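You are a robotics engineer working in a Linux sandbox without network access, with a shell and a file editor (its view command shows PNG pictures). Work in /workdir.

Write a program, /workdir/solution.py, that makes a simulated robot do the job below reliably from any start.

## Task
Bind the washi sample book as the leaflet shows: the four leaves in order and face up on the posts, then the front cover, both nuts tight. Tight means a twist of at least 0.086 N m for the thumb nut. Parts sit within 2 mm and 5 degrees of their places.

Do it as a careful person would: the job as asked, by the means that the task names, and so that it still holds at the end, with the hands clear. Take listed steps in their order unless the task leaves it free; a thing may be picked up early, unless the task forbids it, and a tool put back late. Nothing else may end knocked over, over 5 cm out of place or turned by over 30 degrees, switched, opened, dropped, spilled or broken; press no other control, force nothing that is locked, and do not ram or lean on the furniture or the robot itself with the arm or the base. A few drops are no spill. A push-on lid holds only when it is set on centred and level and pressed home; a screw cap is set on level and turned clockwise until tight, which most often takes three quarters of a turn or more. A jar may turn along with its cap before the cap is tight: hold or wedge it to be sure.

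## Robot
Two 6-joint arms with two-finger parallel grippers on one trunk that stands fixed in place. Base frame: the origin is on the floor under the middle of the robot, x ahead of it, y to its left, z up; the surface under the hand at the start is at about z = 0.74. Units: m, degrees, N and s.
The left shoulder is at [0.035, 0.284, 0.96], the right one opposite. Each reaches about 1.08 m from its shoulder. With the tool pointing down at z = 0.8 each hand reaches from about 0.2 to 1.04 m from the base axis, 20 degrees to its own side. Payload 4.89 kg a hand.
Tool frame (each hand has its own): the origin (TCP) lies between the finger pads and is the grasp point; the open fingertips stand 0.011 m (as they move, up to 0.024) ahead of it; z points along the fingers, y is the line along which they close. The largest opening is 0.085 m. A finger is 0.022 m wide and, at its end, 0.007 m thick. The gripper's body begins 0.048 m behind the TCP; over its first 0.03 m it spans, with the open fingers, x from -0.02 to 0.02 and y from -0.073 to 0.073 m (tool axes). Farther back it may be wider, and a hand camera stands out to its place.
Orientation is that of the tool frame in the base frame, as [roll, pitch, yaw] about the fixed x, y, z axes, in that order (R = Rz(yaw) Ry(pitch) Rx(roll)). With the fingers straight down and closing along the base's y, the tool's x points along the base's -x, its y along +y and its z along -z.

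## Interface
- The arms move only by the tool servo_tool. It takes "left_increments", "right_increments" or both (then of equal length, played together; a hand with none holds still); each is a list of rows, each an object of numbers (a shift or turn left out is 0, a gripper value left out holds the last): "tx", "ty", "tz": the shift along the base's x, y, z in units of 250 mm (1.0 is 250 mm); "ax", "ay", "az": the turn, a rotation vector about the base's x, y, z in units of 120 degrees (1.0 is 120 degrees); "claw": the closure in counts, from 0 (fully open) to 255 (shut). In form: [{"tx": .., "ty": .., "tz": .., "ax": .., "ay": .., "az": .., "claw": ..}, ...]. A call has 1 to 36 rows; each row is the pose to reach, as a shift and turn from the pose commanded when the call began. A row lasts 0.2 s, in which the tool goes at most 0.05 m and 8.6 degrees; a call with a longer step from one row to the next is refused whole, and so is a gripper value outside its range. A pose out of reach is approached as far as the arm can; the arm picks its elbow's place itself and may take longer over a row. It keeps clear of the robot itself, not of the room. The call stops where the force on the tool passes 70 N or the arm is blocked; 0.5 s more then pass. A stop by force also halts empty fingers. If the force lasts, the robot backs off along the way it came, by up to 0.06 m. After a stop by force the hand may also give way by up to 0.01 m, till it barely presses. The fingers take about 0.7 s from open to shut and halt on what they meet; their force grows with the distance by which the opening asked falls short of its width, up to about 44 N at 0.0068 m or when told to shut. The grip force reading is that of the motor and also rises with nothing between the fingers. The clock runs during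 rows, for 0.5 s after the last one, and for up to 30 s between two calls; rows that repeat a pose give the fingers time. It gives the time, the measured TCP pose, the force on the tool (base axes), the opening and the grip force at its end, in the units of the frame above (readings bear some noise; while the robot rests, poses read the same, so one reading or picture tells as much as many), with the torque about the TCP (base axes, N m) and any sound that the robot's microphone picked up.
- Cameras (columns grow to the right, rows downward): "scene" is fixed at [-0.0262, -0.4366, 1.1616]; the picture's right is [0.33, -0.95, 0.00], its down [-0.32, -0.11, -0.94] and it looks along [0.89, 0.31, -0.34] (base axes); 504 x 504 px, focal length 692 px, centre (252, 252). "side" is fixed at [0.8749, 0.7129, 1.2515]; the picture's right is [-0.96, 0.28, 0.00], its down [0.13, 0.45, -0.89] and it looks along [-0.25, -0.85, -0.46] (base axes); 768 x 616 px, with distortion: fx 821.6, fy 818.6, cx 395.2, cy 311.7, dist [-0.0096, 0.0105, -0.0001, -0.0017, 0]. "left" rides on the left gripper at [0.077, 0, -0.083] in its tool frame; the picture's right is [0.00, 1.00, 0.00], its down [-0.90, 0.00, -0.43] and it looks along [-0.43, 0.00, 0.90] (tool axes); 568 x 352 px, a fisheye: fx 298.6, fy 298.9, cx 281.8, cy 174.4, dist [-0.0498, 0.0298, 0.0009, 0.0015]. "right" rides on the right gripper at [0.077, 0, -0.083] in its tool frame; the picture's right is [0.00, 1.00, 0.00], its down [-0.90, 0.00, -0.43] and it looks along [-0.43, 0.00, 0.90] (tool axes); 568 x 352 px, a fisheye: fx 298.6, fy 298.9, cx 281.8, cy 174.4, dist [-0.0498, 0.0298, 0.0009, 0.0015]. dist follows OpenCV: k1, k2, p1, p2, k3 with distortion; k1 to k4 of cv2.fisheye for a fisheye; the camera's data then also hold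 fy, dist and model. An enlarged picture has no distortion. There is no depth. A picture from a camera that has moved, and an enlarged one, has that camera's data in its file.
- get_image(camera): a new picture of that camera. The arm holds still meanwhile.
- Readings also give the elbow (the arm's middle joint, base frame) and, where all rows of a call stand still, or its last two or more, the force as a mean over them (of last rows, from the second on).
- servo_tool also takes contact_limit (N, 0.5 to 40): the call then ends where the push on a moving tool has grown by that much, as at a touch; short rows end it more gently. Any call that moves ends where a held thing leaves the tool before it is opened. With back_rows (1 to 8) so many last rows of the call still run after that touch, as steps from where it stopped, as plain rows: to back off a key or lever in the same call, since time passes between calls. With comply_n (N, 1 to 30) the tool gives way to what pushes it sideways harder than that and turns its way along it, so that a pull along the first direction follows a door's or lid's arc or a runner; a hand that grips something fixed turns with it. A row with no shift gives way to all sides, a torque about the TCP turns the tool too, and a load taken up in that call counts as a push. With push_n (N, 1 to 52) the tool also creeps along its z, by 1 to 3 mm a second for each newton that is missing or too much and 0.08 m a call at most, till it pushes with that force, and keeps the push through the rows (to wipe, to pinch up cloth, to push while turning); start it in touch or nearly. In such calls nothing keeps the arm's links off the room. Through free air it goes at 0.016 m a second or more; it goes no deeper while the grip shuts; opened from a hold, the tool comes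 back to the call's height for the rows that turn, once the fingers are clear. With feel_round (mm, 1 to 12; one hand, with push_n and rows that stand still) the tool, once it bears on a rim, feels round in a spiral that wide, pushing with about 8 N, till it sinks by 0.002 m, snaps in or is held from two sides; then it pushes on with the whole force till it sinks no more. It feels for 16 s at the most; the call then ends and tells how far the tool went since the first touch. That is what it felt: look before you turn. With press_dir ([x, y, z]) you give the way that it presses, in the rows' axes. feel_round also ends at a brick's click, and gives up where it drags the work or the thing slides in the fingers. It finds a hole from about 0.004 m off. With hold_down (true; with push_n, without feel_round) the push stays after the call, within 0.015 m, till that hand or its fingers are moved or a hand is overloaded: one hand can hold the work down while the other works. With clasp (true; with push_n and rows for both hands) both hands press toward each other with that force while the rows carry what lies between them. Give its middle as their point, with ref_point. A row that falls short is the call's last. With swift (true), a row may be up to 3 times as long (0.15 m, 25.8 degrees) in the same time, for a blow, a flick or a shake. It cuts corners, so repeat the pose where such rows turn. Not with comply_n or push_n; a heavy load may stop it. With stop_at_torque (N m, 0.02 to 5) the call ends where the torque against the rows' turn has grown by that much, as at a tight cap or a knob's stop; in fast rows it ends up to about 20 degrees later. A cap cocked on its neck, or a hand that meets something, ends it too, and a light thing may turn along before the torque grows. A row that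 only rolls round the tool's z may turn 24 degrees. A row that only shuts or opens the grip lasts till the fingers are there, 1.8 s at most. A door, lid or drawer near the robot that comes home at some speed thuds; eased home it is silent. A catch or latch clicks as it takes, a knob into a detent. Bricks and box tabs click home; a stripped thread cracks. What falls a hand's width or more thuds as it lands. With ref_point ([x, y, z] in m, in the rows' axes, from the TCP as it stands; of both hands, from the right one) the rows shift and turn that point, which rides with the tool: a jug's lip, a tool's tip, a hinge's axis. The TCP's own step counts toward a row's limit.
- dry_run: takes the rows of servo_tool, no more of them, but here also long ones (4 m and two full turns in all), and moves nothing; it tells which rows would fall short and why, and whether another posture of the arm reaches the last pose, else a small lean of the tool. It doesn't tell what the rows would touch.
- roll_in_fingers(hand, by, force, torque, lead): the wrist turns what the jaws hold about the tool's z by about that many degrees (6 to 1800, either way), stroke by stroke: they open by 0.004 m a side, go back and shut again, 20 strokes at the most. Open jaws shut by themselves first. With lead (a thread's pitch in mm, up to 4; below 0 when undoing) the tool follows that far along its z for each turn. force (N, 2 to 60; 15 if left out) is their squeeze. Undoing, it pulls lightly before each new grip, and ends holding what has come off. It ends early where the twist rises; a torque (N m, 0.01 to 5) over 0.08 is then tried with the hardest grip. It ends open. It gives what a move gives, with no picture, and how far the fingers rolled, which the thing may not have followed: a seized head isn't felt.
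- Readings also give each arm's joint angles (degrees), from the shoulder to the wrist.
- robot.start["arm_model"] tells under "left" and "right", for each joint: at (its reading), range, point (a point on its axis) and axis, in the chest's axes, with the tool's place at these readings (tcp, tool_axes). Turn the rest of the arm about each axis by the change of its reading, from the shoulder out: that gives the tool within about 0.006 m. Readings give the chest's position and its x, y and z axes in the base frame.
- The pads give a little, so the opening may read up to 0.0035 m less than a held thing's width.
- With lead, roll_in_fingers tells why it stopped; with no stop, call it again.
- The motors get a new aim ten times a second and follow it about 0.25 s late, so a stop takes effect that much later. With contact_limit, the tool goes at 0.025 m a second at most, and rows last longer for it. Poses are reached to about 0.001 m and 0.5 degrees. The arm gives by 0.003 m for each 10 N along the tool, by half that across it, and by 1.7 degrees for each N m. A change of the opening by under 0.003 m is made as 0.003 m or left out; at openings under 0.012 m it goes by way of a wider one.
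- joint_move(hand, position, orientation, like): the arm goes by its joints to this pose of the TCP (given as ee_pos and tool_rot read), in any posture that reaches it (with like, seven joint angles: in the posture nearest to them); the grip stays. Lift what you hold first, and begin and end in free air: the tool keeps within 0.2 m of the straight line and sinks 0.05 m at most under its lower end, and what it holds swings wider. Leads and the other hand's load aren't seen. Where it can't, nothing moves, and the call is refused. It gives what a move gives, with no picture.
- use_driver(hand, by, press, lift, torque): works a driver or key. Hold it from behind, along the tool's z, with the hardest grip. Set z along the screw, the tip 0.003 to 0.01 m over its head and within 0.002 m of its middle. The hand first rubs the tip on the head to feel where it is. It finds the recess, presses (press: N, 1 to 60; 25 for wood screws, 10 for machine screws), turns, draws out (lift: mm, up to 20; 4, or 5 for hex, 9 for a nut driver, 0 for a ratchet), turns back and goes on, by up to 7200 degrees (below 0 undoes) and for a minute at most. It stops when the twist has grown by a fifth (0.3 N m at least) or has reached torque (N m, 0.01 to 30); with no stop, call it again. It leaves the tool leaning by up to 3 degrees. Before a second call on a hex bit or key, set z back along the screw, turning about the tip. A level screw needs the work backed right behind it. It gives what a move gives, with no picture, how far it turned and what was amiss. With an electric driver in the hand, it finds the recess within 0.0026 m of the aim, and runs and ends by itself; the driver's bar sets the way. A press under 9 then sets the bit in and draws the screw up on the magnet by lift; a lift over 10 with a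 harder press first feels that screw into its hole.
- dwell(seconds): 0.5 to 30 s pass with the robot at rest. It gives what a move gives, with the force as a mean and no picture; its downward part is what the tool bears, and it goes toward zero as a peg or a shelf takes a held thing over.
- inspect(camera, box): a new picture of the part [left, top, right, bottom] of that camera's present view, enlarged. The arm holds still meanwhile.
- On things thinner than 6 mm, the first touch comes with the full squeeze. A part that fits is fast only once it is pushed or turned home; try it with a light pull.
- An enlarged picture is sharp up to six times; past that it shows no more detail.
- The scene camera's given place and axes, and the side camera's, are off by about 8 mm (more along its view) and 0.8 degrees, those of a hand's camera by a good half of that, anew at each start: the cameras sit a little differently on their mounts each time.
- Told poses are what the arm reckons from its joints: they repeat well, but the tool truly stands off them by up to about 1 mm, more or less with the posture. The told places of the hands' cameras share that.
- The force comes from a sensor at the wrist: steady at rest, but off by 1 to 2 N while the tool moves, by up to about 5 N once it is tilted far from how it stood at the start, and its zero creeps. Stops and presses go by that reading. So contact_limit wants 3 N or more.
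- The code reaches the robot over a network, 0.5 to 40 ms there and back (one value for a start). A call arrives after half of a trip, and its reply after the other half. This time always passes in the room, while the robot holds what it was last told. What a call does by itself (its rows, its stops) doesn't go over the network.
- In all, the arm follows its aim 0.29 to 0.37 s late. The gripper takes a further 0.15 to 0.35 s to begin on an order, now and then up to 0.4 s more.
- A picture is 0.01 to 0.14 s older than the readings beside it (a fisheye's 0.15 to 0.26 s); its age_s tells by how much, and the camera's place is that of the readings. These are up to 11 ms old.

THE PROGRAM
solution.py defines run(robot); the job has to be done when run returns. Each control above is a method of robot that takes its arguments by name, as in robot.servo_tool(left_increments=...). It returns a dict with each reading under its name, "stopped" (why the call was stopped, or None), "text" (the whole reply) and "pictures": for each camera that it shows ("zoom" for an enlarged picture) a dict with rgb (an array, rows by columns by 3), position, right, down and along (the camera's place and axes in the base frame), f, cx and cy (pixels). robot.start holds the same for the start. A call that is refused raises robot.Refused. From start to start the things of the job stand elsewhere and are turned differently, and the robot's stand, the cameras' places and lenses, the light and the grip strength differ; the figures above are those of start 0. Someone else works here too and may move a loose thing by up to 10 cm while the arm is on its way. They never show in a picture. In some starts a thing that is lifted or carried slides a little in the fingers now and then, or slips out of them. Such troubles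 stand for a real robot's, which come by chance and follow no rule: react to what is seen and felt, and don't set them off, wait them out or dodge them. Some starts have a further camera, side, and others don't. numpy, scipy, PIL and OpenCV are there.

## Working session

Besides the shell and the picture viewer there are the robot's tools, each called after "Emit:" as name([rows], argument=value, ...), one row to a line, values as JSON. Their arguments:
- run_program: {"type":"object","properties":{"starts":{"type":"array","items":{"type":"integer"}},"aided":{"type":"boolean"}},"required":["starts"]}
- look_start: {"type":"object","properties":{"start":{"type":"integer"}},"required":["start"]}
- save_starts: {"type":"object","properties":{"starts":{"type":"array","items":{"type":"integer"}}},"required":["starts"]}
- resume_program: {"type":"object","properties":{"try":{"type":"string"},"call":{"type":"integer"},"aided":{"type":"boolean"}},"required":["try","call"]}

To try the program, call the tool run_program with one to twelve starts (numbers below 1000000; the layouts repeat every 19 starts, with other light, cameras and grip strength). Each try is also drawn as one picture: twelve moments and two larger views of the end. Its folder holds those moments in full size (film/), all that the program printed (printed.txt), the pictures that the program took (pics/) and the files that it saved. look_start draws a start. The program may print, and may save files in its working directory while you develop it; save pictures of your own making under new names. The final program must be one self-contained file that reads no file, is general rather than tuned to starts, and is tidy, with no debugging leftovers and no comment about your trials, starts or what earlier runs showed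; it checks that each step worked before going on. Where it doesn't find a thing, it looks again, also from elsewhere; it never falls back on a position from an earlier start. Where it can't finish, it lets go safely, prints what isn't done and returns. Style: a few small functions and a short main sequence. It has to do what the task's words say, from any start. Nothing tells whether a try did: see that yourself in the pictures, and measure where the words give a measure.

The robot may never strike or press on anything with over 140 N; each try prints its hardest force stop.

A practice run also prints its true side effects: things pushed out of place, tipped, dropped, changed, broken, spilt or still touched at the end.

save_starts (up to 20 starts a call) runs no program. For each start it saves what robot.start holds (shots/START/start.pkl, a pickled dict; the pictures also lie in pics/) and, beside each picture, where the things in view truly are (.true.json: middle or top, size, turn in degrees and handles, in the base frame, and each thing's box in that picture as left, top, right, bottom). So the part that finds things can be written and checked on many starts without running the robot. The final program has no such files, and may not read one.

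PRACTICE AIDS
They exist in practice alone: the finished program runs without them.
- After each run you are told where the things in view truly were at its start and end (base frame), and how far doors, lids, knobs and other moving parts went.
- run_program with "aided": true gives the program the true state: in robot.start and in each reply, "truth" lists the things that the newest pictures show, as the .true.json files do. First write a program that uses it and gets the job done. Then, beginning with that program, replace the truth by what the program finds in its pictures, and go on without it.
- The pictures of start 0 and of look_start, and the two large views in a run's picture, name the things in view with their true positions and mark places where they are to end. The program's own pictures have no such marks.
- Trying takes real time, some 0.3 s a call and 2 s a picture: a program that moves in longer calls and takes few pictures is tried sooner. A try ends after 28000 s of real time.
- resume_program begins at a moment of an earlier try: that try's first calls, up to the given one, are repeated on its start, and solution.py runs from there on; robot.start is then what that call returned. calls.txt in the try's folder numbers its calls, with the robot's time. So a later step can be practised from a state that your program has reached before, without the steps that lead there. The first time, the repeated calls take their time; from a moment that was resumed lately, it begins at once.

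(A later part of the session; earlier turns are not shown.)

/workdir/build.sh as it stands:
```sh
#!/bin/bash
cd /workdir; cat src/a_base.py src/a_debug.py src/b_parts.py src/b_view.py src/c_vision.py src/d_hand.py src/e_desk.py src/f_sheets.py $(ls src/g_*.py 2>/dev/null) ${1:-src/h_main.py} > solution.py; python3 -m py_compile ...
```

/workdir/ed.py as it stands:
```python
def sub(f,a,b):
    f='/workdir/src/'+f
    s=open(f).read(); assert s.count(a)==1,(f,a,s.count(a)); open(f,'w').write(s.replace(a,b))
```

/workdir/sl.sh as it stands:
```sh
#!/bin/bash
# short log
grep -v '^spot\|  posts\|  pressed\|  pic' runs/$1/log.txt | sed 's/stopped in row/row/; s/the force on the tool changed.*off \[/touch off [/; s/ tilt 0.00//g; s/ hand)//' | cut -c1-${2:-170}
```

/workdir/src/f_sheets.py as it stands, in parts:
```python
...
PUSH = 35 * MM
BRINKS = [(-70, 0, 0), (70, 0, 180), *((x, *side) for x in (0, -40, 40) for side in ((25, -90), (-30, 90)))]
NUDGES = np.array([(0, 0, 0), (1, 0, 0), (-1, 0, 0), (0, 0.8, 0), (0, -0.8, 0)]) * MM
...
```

Emit:
run_program(starts=[0,1,2,3,7,12,13,14])

```text
start 0: the program ran to its end; ended at 1065 s after 435 calls; force stops 0; side effects: none; picture: runs/054_start0/film.png
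truly, at the start (base frame, m): back cover middle [0.761, -0.013, 0.758], turned 112.0 degrees; blue sample leaf middle [0.883, 0.059, 0.763], turned -134.0 degrees; green sample leaf middle [0.633, -0.3, 0.763], turned -139.0 degrees; yellow sample leaf middle [0.946, -0.005, 0.763], turned -138.0 degrees; pink sample leaf middle [0.821, 0.124, 0.763], turned -133.0 degrees; front cover middle [0.573, -0.239, 0.763], turned -134.0 degrees; thumb nut middle [0.543, -0.143, 0.753], turned -136.0 degrees; thumb nut middle [0.496, -0.188, 0.753], turned -136.0 degrees; sample book leaflet middle [0.846, -0.359, 0.873], turned -131.0 degrees; short leaf rest middle [0.604, -0.271, 0.755], turned -136.0 degrees; black work mat middle [0.704, -0.064, 0.744], turned -136.0 degrees; long leaf rest middle [0.886, 0.056, 0.755], turned -136.0 degrees
truly, at the end (base frame, m): back cover middle [0.766, -0.014, 0.758], turned 111.0 degrees; blue sample leaf middle [0.766, -0.013, 0.752], turned 111.0 degrees; green sample leaf middle [0.765, -0.013, 0.754], turned 111.0 degrees; yellow sample leaf middle [0.765, -0.014, 0.756], turned 111.0 degrees; pink sample leaf middle [0.766, -0.014, 0.758], turned 110.0 degrees; front cover middle [0.762, -0.015, 0.761], turned 111.0 degrees; thumb nut middle [0.543, -0.143, 0.753], turned -136.0 degrees; thumb nut middle [0.496, -0.188, 0.753], turned -136.0 degrees; short leaf rest middle [0.605, -0.271, 0.755], turned -136.0 degrees
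done

start 1: the program ran to its end; ended at 680 s after 302 calls; force stops 0; side effects: none; picture: runs/054_start1/film.png
truly, at the start (base frame, m): back cover middle [0.682, 0.044, 0.758], turned -109.0 degrees; blue sample leaf middle [0.857, 0.178, 0.763], turned -133.0 degrees; green sample leaf middle [0.612, -0.186, 0.763], turned -138.0 degrees; yellow sample leaf middle [0.92, 0.114, 0.763], turned -137.0 degrees; pink sample leaf middle [0.793, 0.241, 0.763], turned -132.0 degrees; front cover middle [0.552, -0.125, 0.763], turned -133.0 degrees; thumb nut middle [0.502, -0.029, 0.753], turned -131.0 degrees; thumb nut middle [0.459, -0.086, 0.753], turned -31.0 degrees; sample book leaflet middle [0.832, -0.239, 0.873], turned -135.0 degrees; short leaf rest middle [0.583, -0.157, 0.755], turned -135.0 degrees; long leaf rest middle [0.86, 0.175, 0.755], turned -135.0 degrees; black work mat middle [0.679, 0.051, 0.744], turned -135.0 degrees
truly, at the end (base frame, m): back cover middle [0.682, 0.043, 0.758], turned -109.0 degrees; blue sample leaf middle [0.682, 0.043, 0.752], turned -109.0 degrees; green sample leaf middle [0.682, 0.043, 0.754], turned -109.0 degrees; yellow sample leaf middle [0.681, 0.043, 0.756], turned -109.0 degrees; pink sample leaf middle [0.681, 0.043, 0.758], turned -108.0 degrees; front cover middle [0.685, 0.042, 0.76], turned -109.0 degrees; thumb nut middle [0.502, -0.029, 0.753], turned -131.0 degrees; thumb nut middle [0.459, -0.086, 0.753], turned -31.0 degrees; short leaf rest middle [0.583, -0.157, 0.755], turned -135.0 degrees
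done

start 2: the program ran to its end; ended at 729 s after 326 calls; force stops 0; side effects: none; picture: runs/054_start2/film.png
truly, at the start (base frame, m): back cover middle [0.646, 0.006, 0.758], turned -7.0 degrees; blue sample leaf middle [0.814, 0.126, 0.763], turned -133.0 degrees; green sample leaf middle [0.57, -0.238, 0.763], turned -138.0 degrees; yellow sample leaf middle [0.878, 0.063, 0.763], turned -137.0 degrees; pink sample leaf middle [0.75, 0.19, 0.763], turned -132.0 degrees; front cover middle [0.509, -0.177, 0.763], turned -133.0 degrees; thumb nut middle [0.478, -0.065, 0.753], turned 26.0 degrees; thumb nut middle [0.448, -0.105, 0.753], turned 162.0 degrees; long leaf rest middle [0.817, 0.124, 0.755], turned -135.0 degrees; short leaf rest middle [0.541, -0.209, 0.755], turned -135.0 degrees; black work mat middle [0.636, 0.0, 0.744], turned -135.0 degrees; sample book leaflet middle [0.841, -0.241, 0.873], turned -138.0 degrees
truly, at the end (base frame, m): back cover middle [0.645, 0.006, 0.758], turned -7.0 degrees; blue sample leaf middle [0.646, 0.006, 0.752], turned -7.0 degrees; green sample leaf middle [0.646, 0.006, 0.754], turned -7.0 degrees; yellow sample leaf middle [0.646, 0.006, 0.756], turned -7.0 degrees; pink sample leaf middle [0.646, 0.005, 0.758], turned -7.0 degrees; front cover middle [0.645, 0.01, 0.76], turned -7.0 degrees; thumb nut middle [0.478, -0.065, 0.753], turned 26.0 degrees; thumb nut middle [0.448, -0.105, 0.753], turned 162.0 degrees; short leaf rest middle [0.541, -0.209, 0.755], turned -135.0 degrees
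done

start 3: the program ran to its end; ended at 732 s after 312 calls; force stops 0; side effects: none; picture: runs/054_start3/film.png
truly, at the start (base frame, m): back cover middle [0.763, -0.043, 0.758], turned 167.0 degrees; blue sample leaf middle [0.885, 0.056, 0.763], turned -133.0 degrees; green sample leaf middle [0.641, -0.308, 0.763], turned -138.0 degrees; yellow sample leaf middle [0.948, -0.008, 0.763], turned -137.0 degrees; pink sample leaf middle [0.821, 0.119, 0.763], turned -132.0 degrees; front cover middle [0.58, -0.248, 0.763], turned -133.0 degrees; thumb nut middle [0.526, -0.17, 0.753], turned -83.0 degrees; thumb nut middle [0.499, -0.221, 0.753], turned 133.0 degrees; short leaf rest middle [0.612, -0.279, 0.755], turned -135.0 degrees; black work mat middle [0.707, -0.071, 0.744], turned -135.0 degrees; long leaf rest middle [0.887, 0.053, 0.755], turned -135.0 degrees; sample book leaflet middle [0.916, -0.318, 0.873], turned -139.0 degrees
truly, at the end (base frame, m): back cover middle [0.763, -0.043, 0.758], turned 167.0 degrees; blue sample leaf middle [0.763, -0.043, 0.752], turned 168.0 degrees; green sample leaf middle [0.763, -0.043, 0.754], turned 167.0 degrees; yellow sample leaf middle [0.763, -0.043, 0.756], turned 167.0 degrees; pink sample leaf middle [0.763, -0.042, 0.758], turned 167.0 degrees; front cover middle [0.763, -0.047, 0.761], turned 168.0 degrees; thumb nut middle [0.526, -0.17, 0.753], turned -83.0 degrees; thumb nut middle [0.499, -0.221, 0.753], turned 133.0 degrees; short leaf rest middle [0.612, -0.279, 0.755], turned -135.0 degrees
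done

start 7: the program ran to its end; ended at 686 s after 310 calls; force stops 0; side effects: none; picture: runs/054_start7/film.png
truly, at the start (base frame, m): back cover middle [0.711, 0.125, 0.758], turned 145.0 degrees; blue sample leaf middle [0.849, 0.232, 0.763], turned -133.0 degrees; green sample leaf middle [0.605, -0.132, 0.763], turned -138.0 degrees; yellow sample leaf middle [0.913, 0.169, 0.763], turned -137.0 degrees; pink sample leaf middle [0.786, 0.296, 0.763], turned -132.0 degrees; front cover middle [0.544, -0.071, 0.763], turned -133.0 degrees; thumb nut middle [0.513, 0.025, 0.753], turned -135.0 degrees; thumb nut middle [0.45, -0.028, 0.753], turned 45.0 degrees; short leaf rest middle [0.576, -0.103, 0.755], turned -135.0 degrees; sample book leaflet middle [0.829, -0.174, 0.873], turned -139.0 degrees; black work mat middle [0.672, 0.106, 0.744], turned -135.0 degrees; long leaf rest middle [0.852, 0.23, 0.755], turned -135.0 degrees
truly, at the end (base frame, m): back cover middle [0.707, 0.12, 0.758], turned 147.0 degrees; blue sample leaf middle [0.707, 0.12, 0.752], turned 147.0 degrees; green sample leaf middle [0.707, 0.119, 0.754], turned 147.0 degrees; yellow sample leaf middle [0.707, 0.12, 0.756], turned 147.0 degrees; pink sample leaf middle [0.707, 0.12, 0.758], turned 147.0 degrees; front cover middle [0.705, 0.117, 0.76], turned 147.0 degrees; thumb nut middle [0.513, 0.025, 0.753], turned -135.0 degrees; thumb nut middle [0.45, -0.028, 0.753], turned 45.0 degrees; short leaf rest middle [0.576, -0.103, 0.755], turned -135.0 degrees
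done

start 12: the program ran to its end; ended at 676 s after 297 calls; force stops 0; side effects: none; picture: runs/054_start12/film.png
truly, at the start (base frame, m): back cover middle [0.718, -0.082, 0.758], turned -135.0 degrees; blue sample leaf middle [0.885, 0.056, 0.763], turned -133.0 degrees; green sample leaf middle [0.641, -0.308, 0.763], turned -138.0 degrees; yellow sample leaf middle [0.948, -0.008, 0.763], turned -137.0 degrees; pink sample leaf middle [0.821, 0.119, 0.763], turned -132.0 degrees; front cover middle [0.58, -0.248, 0.763], turned -133.0 degrees; thumb nut middle [0.561, -0.139, 0.753], turned 68.0 degrees; thumb nut middle [0.537, -0.187, 0.753], turned 17.0 degrees; short leaf rest middle [0.612, -0.279, 0.755], turned -135.0 degrees; sample book leaflet middle [0.892, -0.319, 0.873], turned -131.0 degrees; black work mat middle [0.707, -0.071, 0.744], turned -135.0 degrees
truly, at the end (base frame, m): back cover middle [0.719, -0.082, 0.758], turned -135.0 degrees; blue sample leaf middle [0.719, -0.082, 0.752], turned -135.0 degrees; green sample leaf middle [0.719, -0.083, 0.754], turned -135.0 degrees; yellow sample leaf middle [0.719, -0.082, 0.756], turned -134.0 degrees; pink sample leaf middle [0.719, -0.082, 0.758], turned -135.0 degrees; front cover middle [0.722, -0.085, 0.76], turned -134.0 degrees; thumb nut middle [0.561, -0.139, 0.753], turned 68.0 degrees; thumb nut middle [0.537, -0.187, 0.753], turned 17.0 degrees; short leaf rest middle [0.612, -0.279, 0.755], turned -135.0 degrees
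done

start 13: the program ran to its end; ended at 649 s after 284 calls; force stops 0; side effects: none; picture: runs/054_start13/film.png
truly, at the start (base frame, m): back cover middle [0.64, -0.053, 0.758], turned 165.0 degrees; blue sample leaf middle [0.813, 0.068, 0.763], turned -132.0 degrees; green sample leaf middle [0.574, -0.299, 0.763], turned -137.0 degrees; yellow sample leaf middle [0.878, 0.006, 0.763], turned -136.0 degrees; pink sample leaf middle [0.748, 0.131, 0.763], turned -131.0 degrees; front cover middle [0.512, -0.239, 0.763], turned -132.0 degrees; thumb nut middle [0.479, -0.12, 0.753], turned 4.0 degrees; thumb nut middle [0.434, -0.191, 0.753], turned -134.0 degrees; sample book leaflet middle [0.83, -0.315, 0.873], turned -140.0 degrees; short leaf rest middle [0.545, -0.271, 0.755], turned -134.0 degrees; black work mat middle [0.637, -0.061, 0.744], turned -134.0 degrees; long leaf rest middle [0.816, 0.065, 0.755], turned -134.0 degrees
truly, at the end (base frame, m): back cover middle [0.641, -0.054, 0.758], turned 165.0 degrees; blue sample leaf middle [0.64, -0.054, 0.752], turned 164.0 degrees; green sample leaf middle [0.641, -0.054, 0.754], turned 164.0 degrees; yellow sample leaf middle [0.642, -0.053, 0.756], turned 164.0 degrees; pink sample leaf middle [0.641, -0.054, 0.758], turned 164.0 degrees; front cover middle [0.64, -0.057, 0.761], turned 164.0 degrees; thumb nut middle [0.479, -0.12, 0.753], turned 4.0 degrees; thumb nut middle [0.434, -0.191, 0.753], turned -134.0 degrees; short leaf rest middle [0.545, -0.271, 0.755], turned -134.0 degrees
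done

start 14: the program ran to its end; ended at 699 s after 312 calls; force stops 0; side effects: none; picture: runs/054_start14/film.png
truly, at the start (base frame, m): back cover middle [0.723, 0.067, 0.758], turned -8.0 degrees; blue sample leaf middle [0.885, 0.197, 0.763], turned -133.0 degrees; green sample leaf middle [0.641, -0.167, 0.763], turned -138.0 degrees; yellow sample leaf middle [0.948, 0.134, 0.763], turned -137.0 degrees; pink sample leaf middle [0.821, 0.261, 0.763], turned -132.0 degrees; front cover middle [0.58, -0.106, 0.763], turned -133.0 degrees; thumb nut middle [0.564, -0.008, 0.753], turned 49.0 degrees; thumb nut middle [0.522, -0.035, 0.753], turned -150.0 degrees; short leaf rest middle [0.612, -0.138, 0.755], turned -135.0 degrees; sample book leaflet middle [0.952, -0.148, 0.873], turned -123.0 degrees; black work mat middle [0.707, 0.071, 0.744], turned -135.0 degrees
truly, at the end (base frame, m): back cover middle [0.723, 0.067, 0.758], turned -8.0 degrees; blue sample leaf middle [0.723, 0.067, 0.752], turned -8.0 degrees; green sample leaf middle [0.723, 0.067, 0.754], turned -8.0 degrees; yellow sample leaf middle [0.723, 0.067, 0.756], turned -8.0 degrees; pink sample leaf middle [0.723, 0.067, 0.758], turned -8.0 degrees; front cover middle [0.723, 0.071, 0.76], turned -8.0 degrees; thumb nut middle [0.564, -0.008, 0.753], turned 49.0 degrees; thumb nut middle [0.522, -0.035, 0.753], turned -150.0 degrees; short leaf rest middle [0.613, -0.137, 0.755], turned -135.0 degrees
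done
```

```bash
cd /workdir; cp -r src src_054; ./st.sh 054_start{0,1,2,3,7,12,13,14} | sed -E 's/\| [a-z]+ [lr][0-9]+\/-?[0-9]+@-?[0-9]+/|/g; s/slide\([^)]*\)//g; s/low[0-9.]+/ok/g'
```

```text
== 054_start0
call(0.29) calr(0.28) ! DROP(-22,33,-10) R | MISS ROOM4.4 R | MISS R | ok ! DROP(31,-25,25) R | MISS PUSH-70.,0.,-0.8,0 PUSH70.,0.,-0.8,0 PUSH0.,-30.,8.9,0 PUSH0.,25.,-1.8,0 R | MISS PUSH0.,25.,-2.0,0 R | MISS ROOM5.4 R | ok SLIP@543.3 ! DROP(-45,38,-40) R | MISS PUSH-0.,-30.,-10.2,0 R | R SHORT@633.9 SHORT@642.5 | R ok ok ! DROP(-0,-36,-13) R | MISS PUSH-0.,25.,-6.5,0 R | MISS PUSH-70.,0.,-3.2,15 R | ok ! DROP(17,-10,-31) R | R SLIP@1015.2 | ok
== 054_start1
call(0.3) calr(0.32) ! DROP(-44,24,-4) R | MISS PUSH0.,-30.,-13.4,0 R | ok ! DROP(-29,32,11) R | MISS PUSH0.,-30.,-8.1,0 R | ok ! DROP(-37,-37,-34) R | ok ! DROP(-57,-4,-7) R | MISS PUSH70.,0.,-7.1,0 R | MISS PUSH70.,-0.,-6.9,0 R | ok ! DROP(-53,-1,-37) R | MISS PUSH0.,25.,-3.8,0 R |  ok
== 054_start2
call(0.33) calr(0.21) ! DROP(45,-16,-42) R | ok ! DROP(-55,-24,-18) R | ok ! DROP(46,26,13) R | MISS PUSH0.,-30.,-10.6,0 R | R ok ok SLIP@445.4 ! DROP(-12,32,19) R | ok ! DROP(-56,19,29) R | SLIP@541.7 MISS PUSH0.,-30.,-6.9,0 R | SLIP@586.2 R | SLIP@617.7 R | R ok
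== 054_start3
call(0.44) calr(0.3) ! DROP(23,48,26) R | ok ! DROP(1,41,46) R | R ok ! DROP(-60,36,-38) R | R ok ! DROP(-54,-43,-16) R | MISS ROOM11.7 R | R ok ! DROP(25,-34,-28) R | R ok
== 054_start7
call(0.28) calr(0.37) ! DROP(9,-48,-4) R | MISS ROOM6.3 R | MISS PUSH0.,25.,-2.3,0 R | MISS ROOM3.7 R | ok ! DROP(-17,-49,-28) R | ok ! DROP(-1,-15,11) R | R SLIP@432.9 R ok SLIP@515.8 ! DROP(-47,50,44) R | ok ! DROP(-55,2,-49) R | MISS PUSH0.,25.,-4.1,0 R | ok
== 054_start12
call(0.3) calr(0.31) ! DROP(39,-11,48) R | SLIP@132.1 MISS PUSH0.,25.,-17.5,0 R | ok ! DROP(32,23,3) R | MISS PUSH0.,-30.,-10.1,1 R | ok ! DROP(10,53,44) R | ok ok ! DROP(66,-6,-12) R | MISS PUSH0.,25.,-11.0,0 R | ok ! DROP(-66,-9,10) R | MISS PUSH-0.,25.,-6.6,0 R | ok
== 054_start13
call(0.32) calr(0.2) ! DROP(-51,-36,23) R | ok ! DROP(-64,-40,-19) R | ok ! DROP(-66,-32,-15) R | R ok ! DROP(-56,50,-41) R | R ok ok ok ok ! DROP(-43,-48,20) R | R ok
== 054_start14
call(0.34) calr(0.39) ! DROP(-34,-33,-49) R | SLIP@112.3 MISS PUSH0.,25.,-2.5,0 R | ok ! DROP(-36,10,-2) R | R ok ! DROP(-43,38,-28) R | R ok SLIP@435.4 ! DROP(-45,-5,3) R | ok ! DROP(-55,-16,39) R | MISS PUSH70.,0.,-7.1,0 R | R SLIP@622.6 R | ok R
```

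```bash
cd /workdir && python3 - <<'E'
from ed import sub
sub('f_sheets.py','''BRINKS = [''','''# Where on its edges a sheet can be pushed (mm), and which way (degrees).
BRINKS = [''')
E
./build.sh
```

```text
1254 solution.py
```

Emit:
run_program(starts=[85,86,87,88,89,90,91,92,93,94,95,96])

```text
start 85: the program ran to its end; ended at 689 s after 350 calls; force stops 0; side effects: none; picture: runs/055_start85/film.png
truly, at the start (base frame, m): back cover middle [0.639, -0.011, 0.758], turned -134.0 degrees; blue sample leaf middle [0.803, 0.129, 0.763], turned -132.0 degrees; green sample leaf middle [0.565, -0.239, 0.763], turned -137.0 degrees; yellow sample leaf middle [0.868, 0.067, 0.763], turned -136.0 degrees; pink sample leaf middle [0.738, 0.192, 0.763], turned -131.0 degrees; front cover middle [0.503, -0.179, 0.763], turned -132.0 degrees; thumb nut middle [0.47, -0.084, 0.753], turned -134.0 degrees; thumb nut middle [0.425, -0.131, 0.753], turned -134.0 degrees; short leaf rest middle [0.536, -0.211, 0.755], turned -134.0 degrees; long leaf rest middle [0.806, 0.127, 0.755], turned -134.0 degrees; black work mat middle [0.628, 0.0, 0.744], turned -134.0 degrees; sample book leaflet middle [0.9, -0.188, 0.873], turned -129.0 degrees
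truly, at the end (base frame, m): back cover middle [0.649, -0.006, 0.758], turned -131.0 degrees; blue sample leaf middle [0.649, -0.006, 0.752], turned -130.0 degrees; green sample leaf middle [0.649, -0.006, 0.754], turned -130.0 degrees; yellow sample leaf middle [0.649, -0.005, 0.756], turned -130.0 degrees; pink sample leaf middle [0.649, -0.006, 0.758], turned -130.0 degrees; front cover middle [0.651, -0.008, 0.76], turned -131.0 degrees; thumb nut middle [0.694, 0.015, 0.767], turned 161.0 degrees; thumb nut middle [0.635, -0.053, 0.767], turned 159.0 degrees; short leaf rest middle [0.536, -0.21, 0.755], turned -134.0 degrees
The book is bound and both nuts are tight.

start 86: the program ran to its end; ended at 706 s after 356 calls; force stops 0; side effects: none; picture: runs/055_start86/film.png
truly, at the start (base frame, m): back cover middle [0.678, 0.005, 0.758], turned 7.0 degrees; blue sample leaf middle [0.819, 0.149, 0.763], turned -133.0 degrees; green sample leaf middle [0.578, -0.217, 0.763], turned -138.0 degrees; yellow sample leaf middle [0.884, 0.086, 0.763], turned -137.0 degrees; pink sample leaf middle [0.755, 0.212, 0.763], turned -132.0 degrees; front cover middle [0.517, -0.157, 0.763], turned -133.0 degrees; thumb nut middle [0.484, -0.061, 0.753], turned -135.0 degrees; thumb nut middle [0.439, -0.108, 0.753], turned -135.0 degrees; sample book leaflet middle [0.761, -0.279, 0.873], turned -136.0 degrees; short leaf rest middle [0.549, -0.188, 0.755], turned -135.0 degrees; long leaf rest middle [0.822, 0.146, 0.755], turned -135.0 degrees; black work mat middle [0.643, 0.021, 0.744], turned -135.0 degrees
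truly, at the end (base frame, m): back cover middle [0.684, 0.004, 0.758], turned 5.0 degrees; blue sample leaf middle [0.684, 0.005, 0.752], turned 4.0 degrees; green sample leaf middle [0.683, 0.005, 0.754], turned 5.0 degrees; yellow sample leaf middle [0.684, 0.005, 0.756], turned 5.0 degrees; pink sample leaf middle [0.683, 0.004, 0.758], turned 5.0 degrees; front cover middle [0.684, 0.008, 0.76], turned 5.0 degrees; thumb nut middle [0.637, 0.02, 0.767], turned 107.0 degrees; thumb nut middle [0.727, 0.028, 0.767], turned 179.0 degrees; short leaf rest middle [0.549, -0.188, 0.755], turned -135.0 degrees; sample book leaflet middle [0.761, -0.279, 0.873], turned -136.0 degrees
The book is bound and both nuts are tight.

start 87: the program ran to its end; ended at 772 s after 380 calls; force stops 0; side effects: none; picture: runs/055_start87/film.png
truly, at the start (base frame, m): back cover middle [0.649, -0.058, 0.758], turned 138.0 degrees; blue sample leaf middle [0.786, 0.036, 0.763], turned -134.0 degrees; green sample leaf middle [0.537, -0.324, 0.763], turned -139.0 degrees; yellow sample leaf middle [0.849, -0.028, 0.763], turned -138.0 degrees; pink sample leaf middle [0.723, 0.101, 0.763], turned -133.0 degrees; front cover middle [0.477, -0.263, 0.763], turned -134.0 degrees; thumb nut middle [0.447, -0.167, 0.753], turned -136.0 degrees; thumb nut middle [0.422, -0.202, 0.753], turned 35.0 degrees; short leaf rest middle [0.509, -0.295, 0.755], turned -136.0 degrees; sample book leaflet middle [0.903, -0.264, 0.873], turned -144.0 degrees; black work mat middle [0.607, -0.088, 0.744], turned -136.0 degrees; long leaf rest middle [0.789, 0.034, 0.755], turned -136.0 degrees
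truly, at the end (base frame, m): back cover middle [0.657, -0.057, 0.758], turned 138.0 degrees; blue sample leaf middle [0.657, -0.058, 0.752], turned 137.0 degrees; green sample leaf middle [0.657, -0.057, 0.754], turned 137.0 degrees; yellow sample leaf middle [0.657, -0.057, 0.756], turned 138.0 degrees; pink sample leaf middle [0.657, -0.057, 0.758], turned 138.0 degrees; front cover middle [0.655, -0.06, 0.76], turned 138.0 degrees; thumb nut middle [0.61, -0.041, 0.767], turned -109.0 degrees; thumb nut middle [0.677, -0.102, 0.767], turned 70.0 degrees; short leaf rest middle [0.509, -0.295, 0.755], turned -136.0 degrees
The book is bound and both nuts are tight.

start 88: the program ran to its end; ended at 754 s after 361 calls; force stops 0; side effects: none; picture: runs/055_start88/film.png
truly, at the start (base frame, m): back cover middle [0.718, -0.082, 0.758], turned -135.0 degrees; blue sample leaf middle [0.885, 0.056, 0.763], turned -133.0 degrees; green sample leaf middle [0.641, -0.308, 0.763], turned -138.0 degrees; yellow sample leaf middle [0.948, -0.008, 0.763], turned -137.0 degrees; pink sample leaf middle [0.821, 0.119, 0.763], turned -132.0 degrees; front cover middle [0.58, -0.248, 0.763], turned -133.0 degrees; thumb nut middle [0.561, -0.139, 0.753], turned 68.0 degrees; thumb nut middle [0.537, -0.187, 0.753], turned 17.0 degrees; short leaf rest middle [0.612, -0.279, 0.755], turned -135.0 degrees; sample book leaflet middle [0.892, -0.319, 0.873], turned -131.0 degrees; black work mat middle [0.707, -0.071, 0.744], turned -135.0 degrees
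truly, at the end (base frame, m): back cover middle [0.741, -0.079, 0.758], turned -139.0 degrees; blue sample leaf middle [0.741, -0.079, 0.752], turned -139.0 degrees; green sample leaf middle [0.742, -0.079, 0.754], turned -139.0 degrees; yellow sample leaf middle [0.741, -0.079, 0.756], turned -138.0 degrees; pink sample leaf middle [0.741, -0.078, 0.758], turned -139.0 degrees; front cover middle [0.743, -0.082, 0.76], turned -139.0 degrees; thumb nut middle [0.788, -0.064, 0.767], turned 1.0 degrees; thumb nut middle [0.72, -0.124, 0.767], turned -40.0 degrees; short leaf rest middle [0.612, -0.279, 0.755], turned -135.0 degrees
The book is bound and both nuts are tight.

start 89: the program ran to its end; ended at 712 s after 352 calls; force stops 0; side effects: none; picture: runs/055_start89/film.png
truly, at the start (base frame, m): back cover middle [0.64, -0.053, 0.758], turned 165.0 degrees; blue sample leaf middle [0.813, 0.068, 0.763], turned -132.0 degrees; green sample leaf middle [0.574, -0.299, 0.763], turned -137.0 degrees; yellow sample leaf middle [0.878, 0.006, 0.763], turned -136.0 degrees; pink sample leaf middle [0.748, 0.131, 0.763], turned -131.0 degrees; front cover middle [0.512, -0.239, 0.763], turned -132.0 degrees; thumb nut middle [0.479, -0.12, 0.753], turned 4.0 degrees; thumb nut middle [0.434, -0.191, 0.753], turned -134.0 degrees; short leaf rest middle [0.545, -0.271, 0.755], turned -134.0 degrees; sample book leaflet middle [0.83, -0.315, 0.873], turned -140.0 degrees; long leaf rest middle [0.816, 0.065, 0.755], turned -134.0 degrees; black work mat middle [0.637, -0.061, 0.744], turned -134.0 degrees
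truly, at the end (base frame, m): back cover middle [0.644, -0.048, 0.758], turned 170.0 degrees; blue sample leaf middle [0.644, -0.048, 0.752], turned 170.0 degrees; green sample leaf middle [0.645, -0.049, 0.754], turned 170.0 degrees; yellow sample leaf middle [0.645, -0.048, 0.756], turned 170.0 degrees; pink sample leaf middle [0.644, -0.047, 0.758], turned 170.0 degrees; front cover middle [0.644, -0.051, 0.76], turned 170.0 degrees; thumb nut middle [0.685, -0.076, 0.767], turned 60.0 degrees; thumb nut middle [0.597, -0.06, 0.767], turned -76.0 degrees; short leaf rest middle [0.545, -0.27, 0.755], turned -134.0 degrees
The book is bound and both nuts are tight.

start 90: the program ran to its end; ended at 729 s after 374 calls; force stops 0; side effects: none; picture: runs/055_start90/film.png
truly, at the start (base frame, m): back cover middle [0.723, 0.067, 0.758], turned -8.0 degrees; blue sample leaf middle [0.885, 0.197, 0.763], turned -133.0 degrees; green sample leaf middle [0.641, -0.167, 0.763], turned -138.0 degrees; yellow sample leaf middle [0.948, 0.134, 0.763], turned -137.0 degrees; pink sample leaf middle [0.821, 0.261, 0.763], turned -132.0 degrees; front cover middle [0.58, -0.106, 0.763], turned -133.0 degrees; thumb nut middle [0.564, -0.008, 0.753], turned 49.0 degrees; thumb nut middle [0.522, -0.035, 0.753], turned -150.0 degrees; short leaf rest middle [0.612, -0.138, 0.755], turned -135.0 degrees; black work mat middle [0.707, 0.071, 0.744], turned -135.0 degrees; long leaf rest middle [0.887, 0.194, 0.755], turned -135.0 degrees
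truly, at the end (base frame, m): back cover middle [0.728, 0.062, 0.758], turned -6.0 degrees; blue sample leaf middle [0.729, 0.062, 0.752], turned -5.0 degrees; green sample leaf middle [0.728, 0.061, 0.754], turned -6.0 degrees; yellow sample leaf middle [0.728, 0.061, 0.756], turned -6.0 degrees; pink sample leaf middle [0.728, 0.062, 0.758], turned -6.0 degrees; front cover middle [0.728, 0.065, 0.76], turned -6.0 degrees; thumb nut middle [0.686, 0.086, 0.767], turned 162.0 degrees; thumb nut middle [0.775, 0.077, 0.767], turned -27.0 degrees; short leaf rest middle [0.612, -0.138, 0.755], turned -135.0 degrees
The book is bound and both nuts are tight.

start 91: the program ran to its end; ended at 705 s after 355 calls; force stops 0; side effects: none; picture: runs/055_start91/film.png
truly, at the start (base frame, m): back cover middle [0.655, 0.007, 0.758], turned -135.0 degrees; blue sample leaf middle [0.82, 0.146, 0.763], turned -133.0 degrees; green sample leaf middle [0.578, -0.219, 0.763], turned -138.0 degrees; yellow sample leaf middle [0.884, 0.082, 0.763], turned -137.0 degrees; pink sample leaf middle [0.756, 0.209, 0.763], turned -132.0 degrees; front cover middle [0.517, -0.159, 0.763], turned -133.0 degrees; thumb nut middle [0.484, -0.064, 0.753], turned -135.0 degrees; thumb nut middle [0.46, -0.111, 0.753], turned -136.0 degrees; short leaf rest middle [0.549, -0.191, 0.755], turned -135.0 degrees; long leaf rest middle [0.823, 0.143, 0.755], turned -135.0 degrees; black work mat middle [0.643, 0.018, 0.744], turned -135.0 degrees
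truly, at the end (base frame, m): back cover middle [0.681, 0.019, 0.758], turned -138.0 degrees; blue sample leaf middle [0.68, 0.019, 0.752], turned -138.0 degrees; green sample leaf middle [0.68, 0.019, 0.754], turned -138.0 degrees; yellow sample leaf middle [0.681, 0.02, 0.756], turned -139.0 degrees; pink sample leaf middle [0.681, 0.02, 0.758], turned -138.0 degrees; front cover middle [0.683, 0.016, 0.76], turned -138.0 degrees; thumb nut middle [0.661, -0.026, 0.767], turned 149.0 degrees; thumb nut middle [0.727, 0.035, 0.767], turned -141.0 degrees; short leaf rest middle [0.549, -0.19, 0.755], turned -135.0 degrees
The book is bound and both nuts are tight.

start 92: the program ran to its end; ended at 752 s after 368 calls; force stops 0; side effects: none; picture: runs/055_start92/film.png
truly, at the start (base frame, m): back cover middle [0.665, -0.064, 0.758], turned 57.0 degrees; blue sample leaf middle [0.814, 0.056, 0.763], turned -133.0 degrees; green sample leaf middle [0.57, -0.308, 0.763], turned -138.0 degrees; yellow sample leaf middle [0.878, -0.008, 0.763], turned -137.0 degrees; pink sample leaf middle [0.75, 0.119, 0.763], turned -132.0 degrees; front cover middle [0.509, -0.248, 0.763], turned -133.0 degrees; thumb nut middle [0.477, -0.152, 0.753], turned -135.0 degrees; thumb nut middle [0.442, -0.166, 0.753], turned -90.0 degrees; short leaf rest middle [0.541, -0.279, 0.755], turned -135.0 degrees; long leaf rest middle [0.817, 0.053, 0.755], turned -135.0 degrees; black work mat middle [0.636, -0.071, 0.744], turned -135.0 degrees; sample book leaflet middle [0.912, -0.257, 0.873], turned -144.0 degrees
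truly, at the end (base frame, m): back cover middle [0.673, -0.058, 0.758], turned 62.0 degrees; blue sample leaf middle [0.673, -0.057, 0.752], turned 63.0 degrees; green sample leaf middle [0.674, -0.058, 0.754], turned 62.0 degrees; yellow sample leaf middle [0.673, -0.058, 0.756], turned 63.0 degrees; pink sample leaf middle [0.673, -0.058, 0.758], turned 63.0 degrees; front cover middle [0.67, -0.056, 0.76], turned 62.0 degrees; thumb nut middle [0.635, -0.088, 0.767], turned -180.0 degrees; thumb nut middle [0.676, -0.009, 0.767], turned -135.0 degrees; short leaf rest middle [0.542, -0.279, 0.755], turned -135.0 degrees
The book is bound and both nuts are tight.

start 93: the program ran to its end; ended at 689 s after 354 calls; force stops 0; side effects: none; picture: runs/055_start93/film.png
truly, at the start (base frame, m): back cover middle [0.709, 0.031, 0.758], turned -125.0 degrees; blue sample leaf middle [0.849, 0.162, 0.763], turned -133.0 degrees; green sample leaf middle [0.605, -0.202, 0.763], turned -138.0 degrees; yellow sample leaf middle [0.913, 0.098, 0.763], turned -137.0 degrees; pink sample leaf middle [0.785, 0.225, 0.763], turned -132.0 degrees; front cover middle [0.544, -0.142, 0.763], turned -133.0 degrees; thumb nut middle [0.513, -0.046, 0.753], turned -135.0 degrees; thumb nut middle [0.484, -0.094, 0.753], turned -73.0 degrees; short leaf rest middle [0.576, -0.173, 0.755], turned -135.0 degrees; sample book leaflet middle [0.898, -0.157, 0.873], turned -133.0 degrees; black work mat middle [0.672, 0.035, 0.744], turned -135.0 degrees; long leaf rest middle [0.852, 0.159, 0.755], turned -135.0 degrees
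truly, at the end (base frame, m): back cover middle [0.717, 0.035, 0.758], turned -127.0 degrees; blue sample leaf middle [0.717, 0.034, 0.752], turned -127.0 degrees; green sample leaf middle [0.717, 0.035, 0.754], turned -127.0 degrees; yellow sample leaf middle [0.717, 0.034, 0.756], turned -126.0 degrees; pink sample leaf middle [0.717, 0.035, 0.758], turned -127.0 degrees; front cover middle [0.72, 0.032, 0.76], turned -126.0 degrees; thumb nut middle [0.76, 0.059, 0.767], turned -136.0 degrees; thumb nut middle [0.706, -0.013, 0.767], turned 42.0 degrees; short leaf rest middle [0.577, -0.173, 0.755], turned -135.0 degrees
The book is bound and both nuts are tight.

start 94: the program ran to its end; ended at 820 s after 384 calls; force stops 0; side effects: none; picture: runs/055_start94/film.png
truly, at the start (base frame, m): back cover middle [0.686, -0.029, 0.758], turned 16.0 degrees; blue sample leaf middle [0.849, 0.091, 0.763], turned -133.0 degrees; green sample leaf middle [0.605, -0.273, 0.763], turned -138.0 degrees; yellow sample leaf middle [0.913, 0.027, 0.763], turned -137.0 degrees; pink sample leaf middle [0.785, 0.155, 0.763], turned -132.0 degrees; front cover middle [0.544, -0.212, 0.763], turned -133.0 degrees; thumb nut middle [0.513, -0.117, 0.753], turned -135.0 degrees; thumb nut middle [0.473, -0.131, 0.753], turned -115.0 degrees; short leaf rest middle [0.576, -0.244, 0.755], turned -135.0 degrees; sample book leaflet middle [0.903, -0.261, 0.873], turned -126.0 degrees; black work mat middle [0.672, -0.035, 0.744], turned -135.0 degrees; long leaf rest middle [0.852, 0.088, 0.755], turned -135.0 degrees
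truly, at the end (base frame, m): back cover middle [0.696, -0.023, 0.758], turned 15.0 degrees; blue sample leaf middle [0.696, -0.023, 0.752], turned 15.0 degrees; green sample leaf middle [0.696, -0.023, 0.754], turned 14.0 degrees; yellow sample leaf middle [0.696, -0.023, 0.756], turned 14.0 degrees; pink sample leaf middle [0.696, -0.023, 0.758], turned 14.0 degrees; front cover middle [0.695, -0.019, 0.76], turned 14.0 degrees; thumb nut middle [0.735, 0.008, 0.767], turned 127.0 degrees; thumb nut middle [0.648, -0.015, 0.767], turned 155.0 degrees; short leaf rest middle [0.577, -0.244, 0.755], turned -135.0 degrees
The book is bound and both nuts are tight.

start 95: the program ran to its end; ended at 792 s after 376 calls; force stops 0; side effects: none; picture: runs/055_start95/film.png
truly, at the start (base frame, m): back cover middle [0.761, -0.013, 0.758], turned 112.0 degrees; blue sample leaf middle [0.883, 0.059, 0.763], turned -134.0 degrees; green sample leaf middle [0.633, -0.3, 0.763], turned -139.0 degrees; yellow sample leaf middle [0.946, -0.005, 0.763], turned -138.0 degrees; pink sample leaf middle [0.821, 0.124, 0.763], turned -133.0 degrees; front cover middle [0.573, -0.238, 0.763], turned -134.0 degrees; thumb nut middle [0.543, -0.142, 0.753], turned -136.0 degrees; thumb nut middle [0.496, -0.188, 0.753], turned -136.0 degrees; short leaf rest middle [0.605, -0.271, 0.755], turned -136.0 degrees; black work mat middle [0.704, -0.064, 0.744], turned -136.0 degrees; sample book leaflet middle [0.846, -0.359, 0.873], turned -131.0 degrees; long leaf rest middle [0.886, 0.057, 0.755], turned -136.0 degrees
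truly, at the end (base frame, m): back cover middle [0.767, -0.015, 0.758], turned 114.0 degrees; blue sample leaf middle [0.767, -0.016, 0.752], turned 114.0 degrees; green sample leaf middle [0.768, -0.016, 0.754], turned 114.0 degrees; yellow sample leaf middle [0.767, -0.016, 0.756], turned 114.0 degrees; pink sample leaf middle [0.768, -0.016, 0.758], turned 113.0 degrees; front cover middle [0.764, -0.018, 0.76], turned 113.0 degrees; thumb nut middle [0.731, 0.018, 0.767], turned 102.0 degrees; thumb nut middle [0.767, -0.065, 0.767], turned 111.0 degrees; short leaf rest middle [0.605, -0.271, 0.755], turned -136.0 degrees
The book is bound and both nuts are tight.

start 96: the program ran to its end; ended at 734 s after 375 calls; force stops 0; side effects: none; picture: runs/055_start96/film.png
truly, at the start (base frame, m): back cover middle [0.682, 0.044, 0.758], turned -109.0 degrees; blue sample leaf middle [0.857, 0.178, 0.763], turned -133.0 degrees; green sample leaf middle [0.612, -0.186, 0.763], turned -138.0 degrees; yellow sample leaf middle [0.92, 0.114, 0.763], turned -137.0 degrees; pink sample leaf middle [0.793, 0.241, 0.763], turned -132.0 degrees; front cover middle [0.552, -0.125, 0.763], turned -133.0 degrees; thumb nut middle [0.502, -0.029, 0.753], turned -131.0 degrees; thumb nut middle [0.459, -0.086, 0.753], turned -31.0 degrees; sample book leaflet middle [0.832, -0.239, 0.873], turned -135.0 degrees; short leaf rest middle [0.583, -0.157, 0.755], turned -135.0 degrees; black work mat middle [0.679, 0.051, 0.744], turned -135.0 degrees; long leaf rest middle [0.86, 0.175, 0.755], turned -135.0 degrees
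truly, at the end (base frame, m): back cover middle [0.699, 0.032, 0.758], turned -119.0 degrees; blue sample leaf middle [0.699, 0.032, 0.752], turned -119.0 degrees; green sample leaf middle [0.698, 0.032, 0.754], turned -118.0 degrees; yellow sample leaf middle [0.698, 0.033, 0.756], turned -119.0 degrees; pink sample leaf middle [0.698, 0.032, 0.758], turned -119.0 degrees; front cover middle [0.702, 0.03, 0.76], turned -119.0 degrees; thumb nut middle [0.695, -0.017, 0.767], turned -134.0 degrees; thumb nut middle [0.738, 0.062, 0.767], turned -18.0 degrees; short leaf rest middle [0.584, -0.158, 0.755], turned -135.0 degrees
The book is bound and both nuts are tight.
```

```bash
cd /workdir; ./sl.sh 2>/dev/null | head -3; for s in 85 86 87 88 89 90 91 92 93 94 95 96; do ./st.sh 055_start$s | tr '\n' ' ' | sed -E 's/\| [a-z]+ [lr][0-9]+\/-?[0-9]+@-?[0-9]+/|/g; s/slide\([^)]*\)/sl/g; s/low[0-9.]+/ok/g; s/h\([^)]*\)//g; s/cal[lr]\([^)]*\)//g'; echo; done
```

```text
== 055_start85   ok ok ok ok ok | nut  sunk1.85 ....... 45T 35T 5T seat0.26 R | nut  sunk2.39 ....... 49T 8T 6T seat-0.07 R 
== 055_start86   ok ok ok ok ok | nut  sunk1.79 ....... 23T 37T 4T seat0.52 R | nut  sunk1.98 ....... 49T 32T 3T seat1.01 R 
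== 055_start87   ok ok ok ok SLIP@225.8 R | ok | nut  sunk1.82 ....... 29T 23T 5T seat0.36 R | nut  sunk1.88 . 9T ...... 47T 26T 5T seat0.50 R 
== 055_start88   ok ok ok SLIP@188.0 R | ok ok | nut  sunk1.22 ....... 45T 30T 6T seat0.75 R | nut  sunk1.74 ....... 71T 11T 13T seat0.80 R 
== 055_start89   ok ok ok ok ok | nut  sunk2.27 ....... 49T 40T 10T seat0.52 R | nut  sunk2.65 ....... 44T 22T 30T seat0.21 R 
== 055_start90   SLIP@86.9 R | ok ok ok ok ok | nut SLIP@263.0 R | nut  sunk2.00 ....... 38T 18T 23T seat0.12 R | nut SLIP@509.8 R | nut  sunk1.80 ....... 46T 26T 5T seat0.30 R 
== 055_start91   ok ok ok ok ok | nut  sunk1.80 ....... 28T 18T 3T seat0.34 R | nut  sunk1.50 ....... 59T 15T 12T seat0.47 R 
== 055_start92   ok ok ok ok SLIP@237.6 R | ok | nut  sunk1.98 ....... 28T 15T 11T seat0.86 R | nut  sunk2.09 ....... 51T 7T 2T seat0.50 R 
== 055_start93   ok ok ok ok sl ok | nut  sunk1.51 ....... 35T 11T 4T seat0.65 R | nut  sunk1.87 ....... 38T 24T 3T seat0.53 R 
== 055_start94   SLIP@86.0 R ok ok sl ok ok SLIP@281.4 R | ok | nut  sunk1.66 ....... 36T 11T 13T seat0.73 R | nut  sunk1.71 ....... 62T 6T 9T seat0.73 R 
== 055_start95   ok ok ok SLIP@202.2 R | ok ok | nut  sunk1.90 ....... 41T 34T 6T seat0.24 R | nut  sunk2.32 ....... 37T 19T 18T seat-0.02 R 
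== 055_start96   ok ok ok ok ok TIP0. MISS R | nut  sunk1.74 ....... 31T 11T 12T seat0.68 R | nut  sunk0.07  sunk1.53 ....... 57T 11T 9T seat1.02 R 
```

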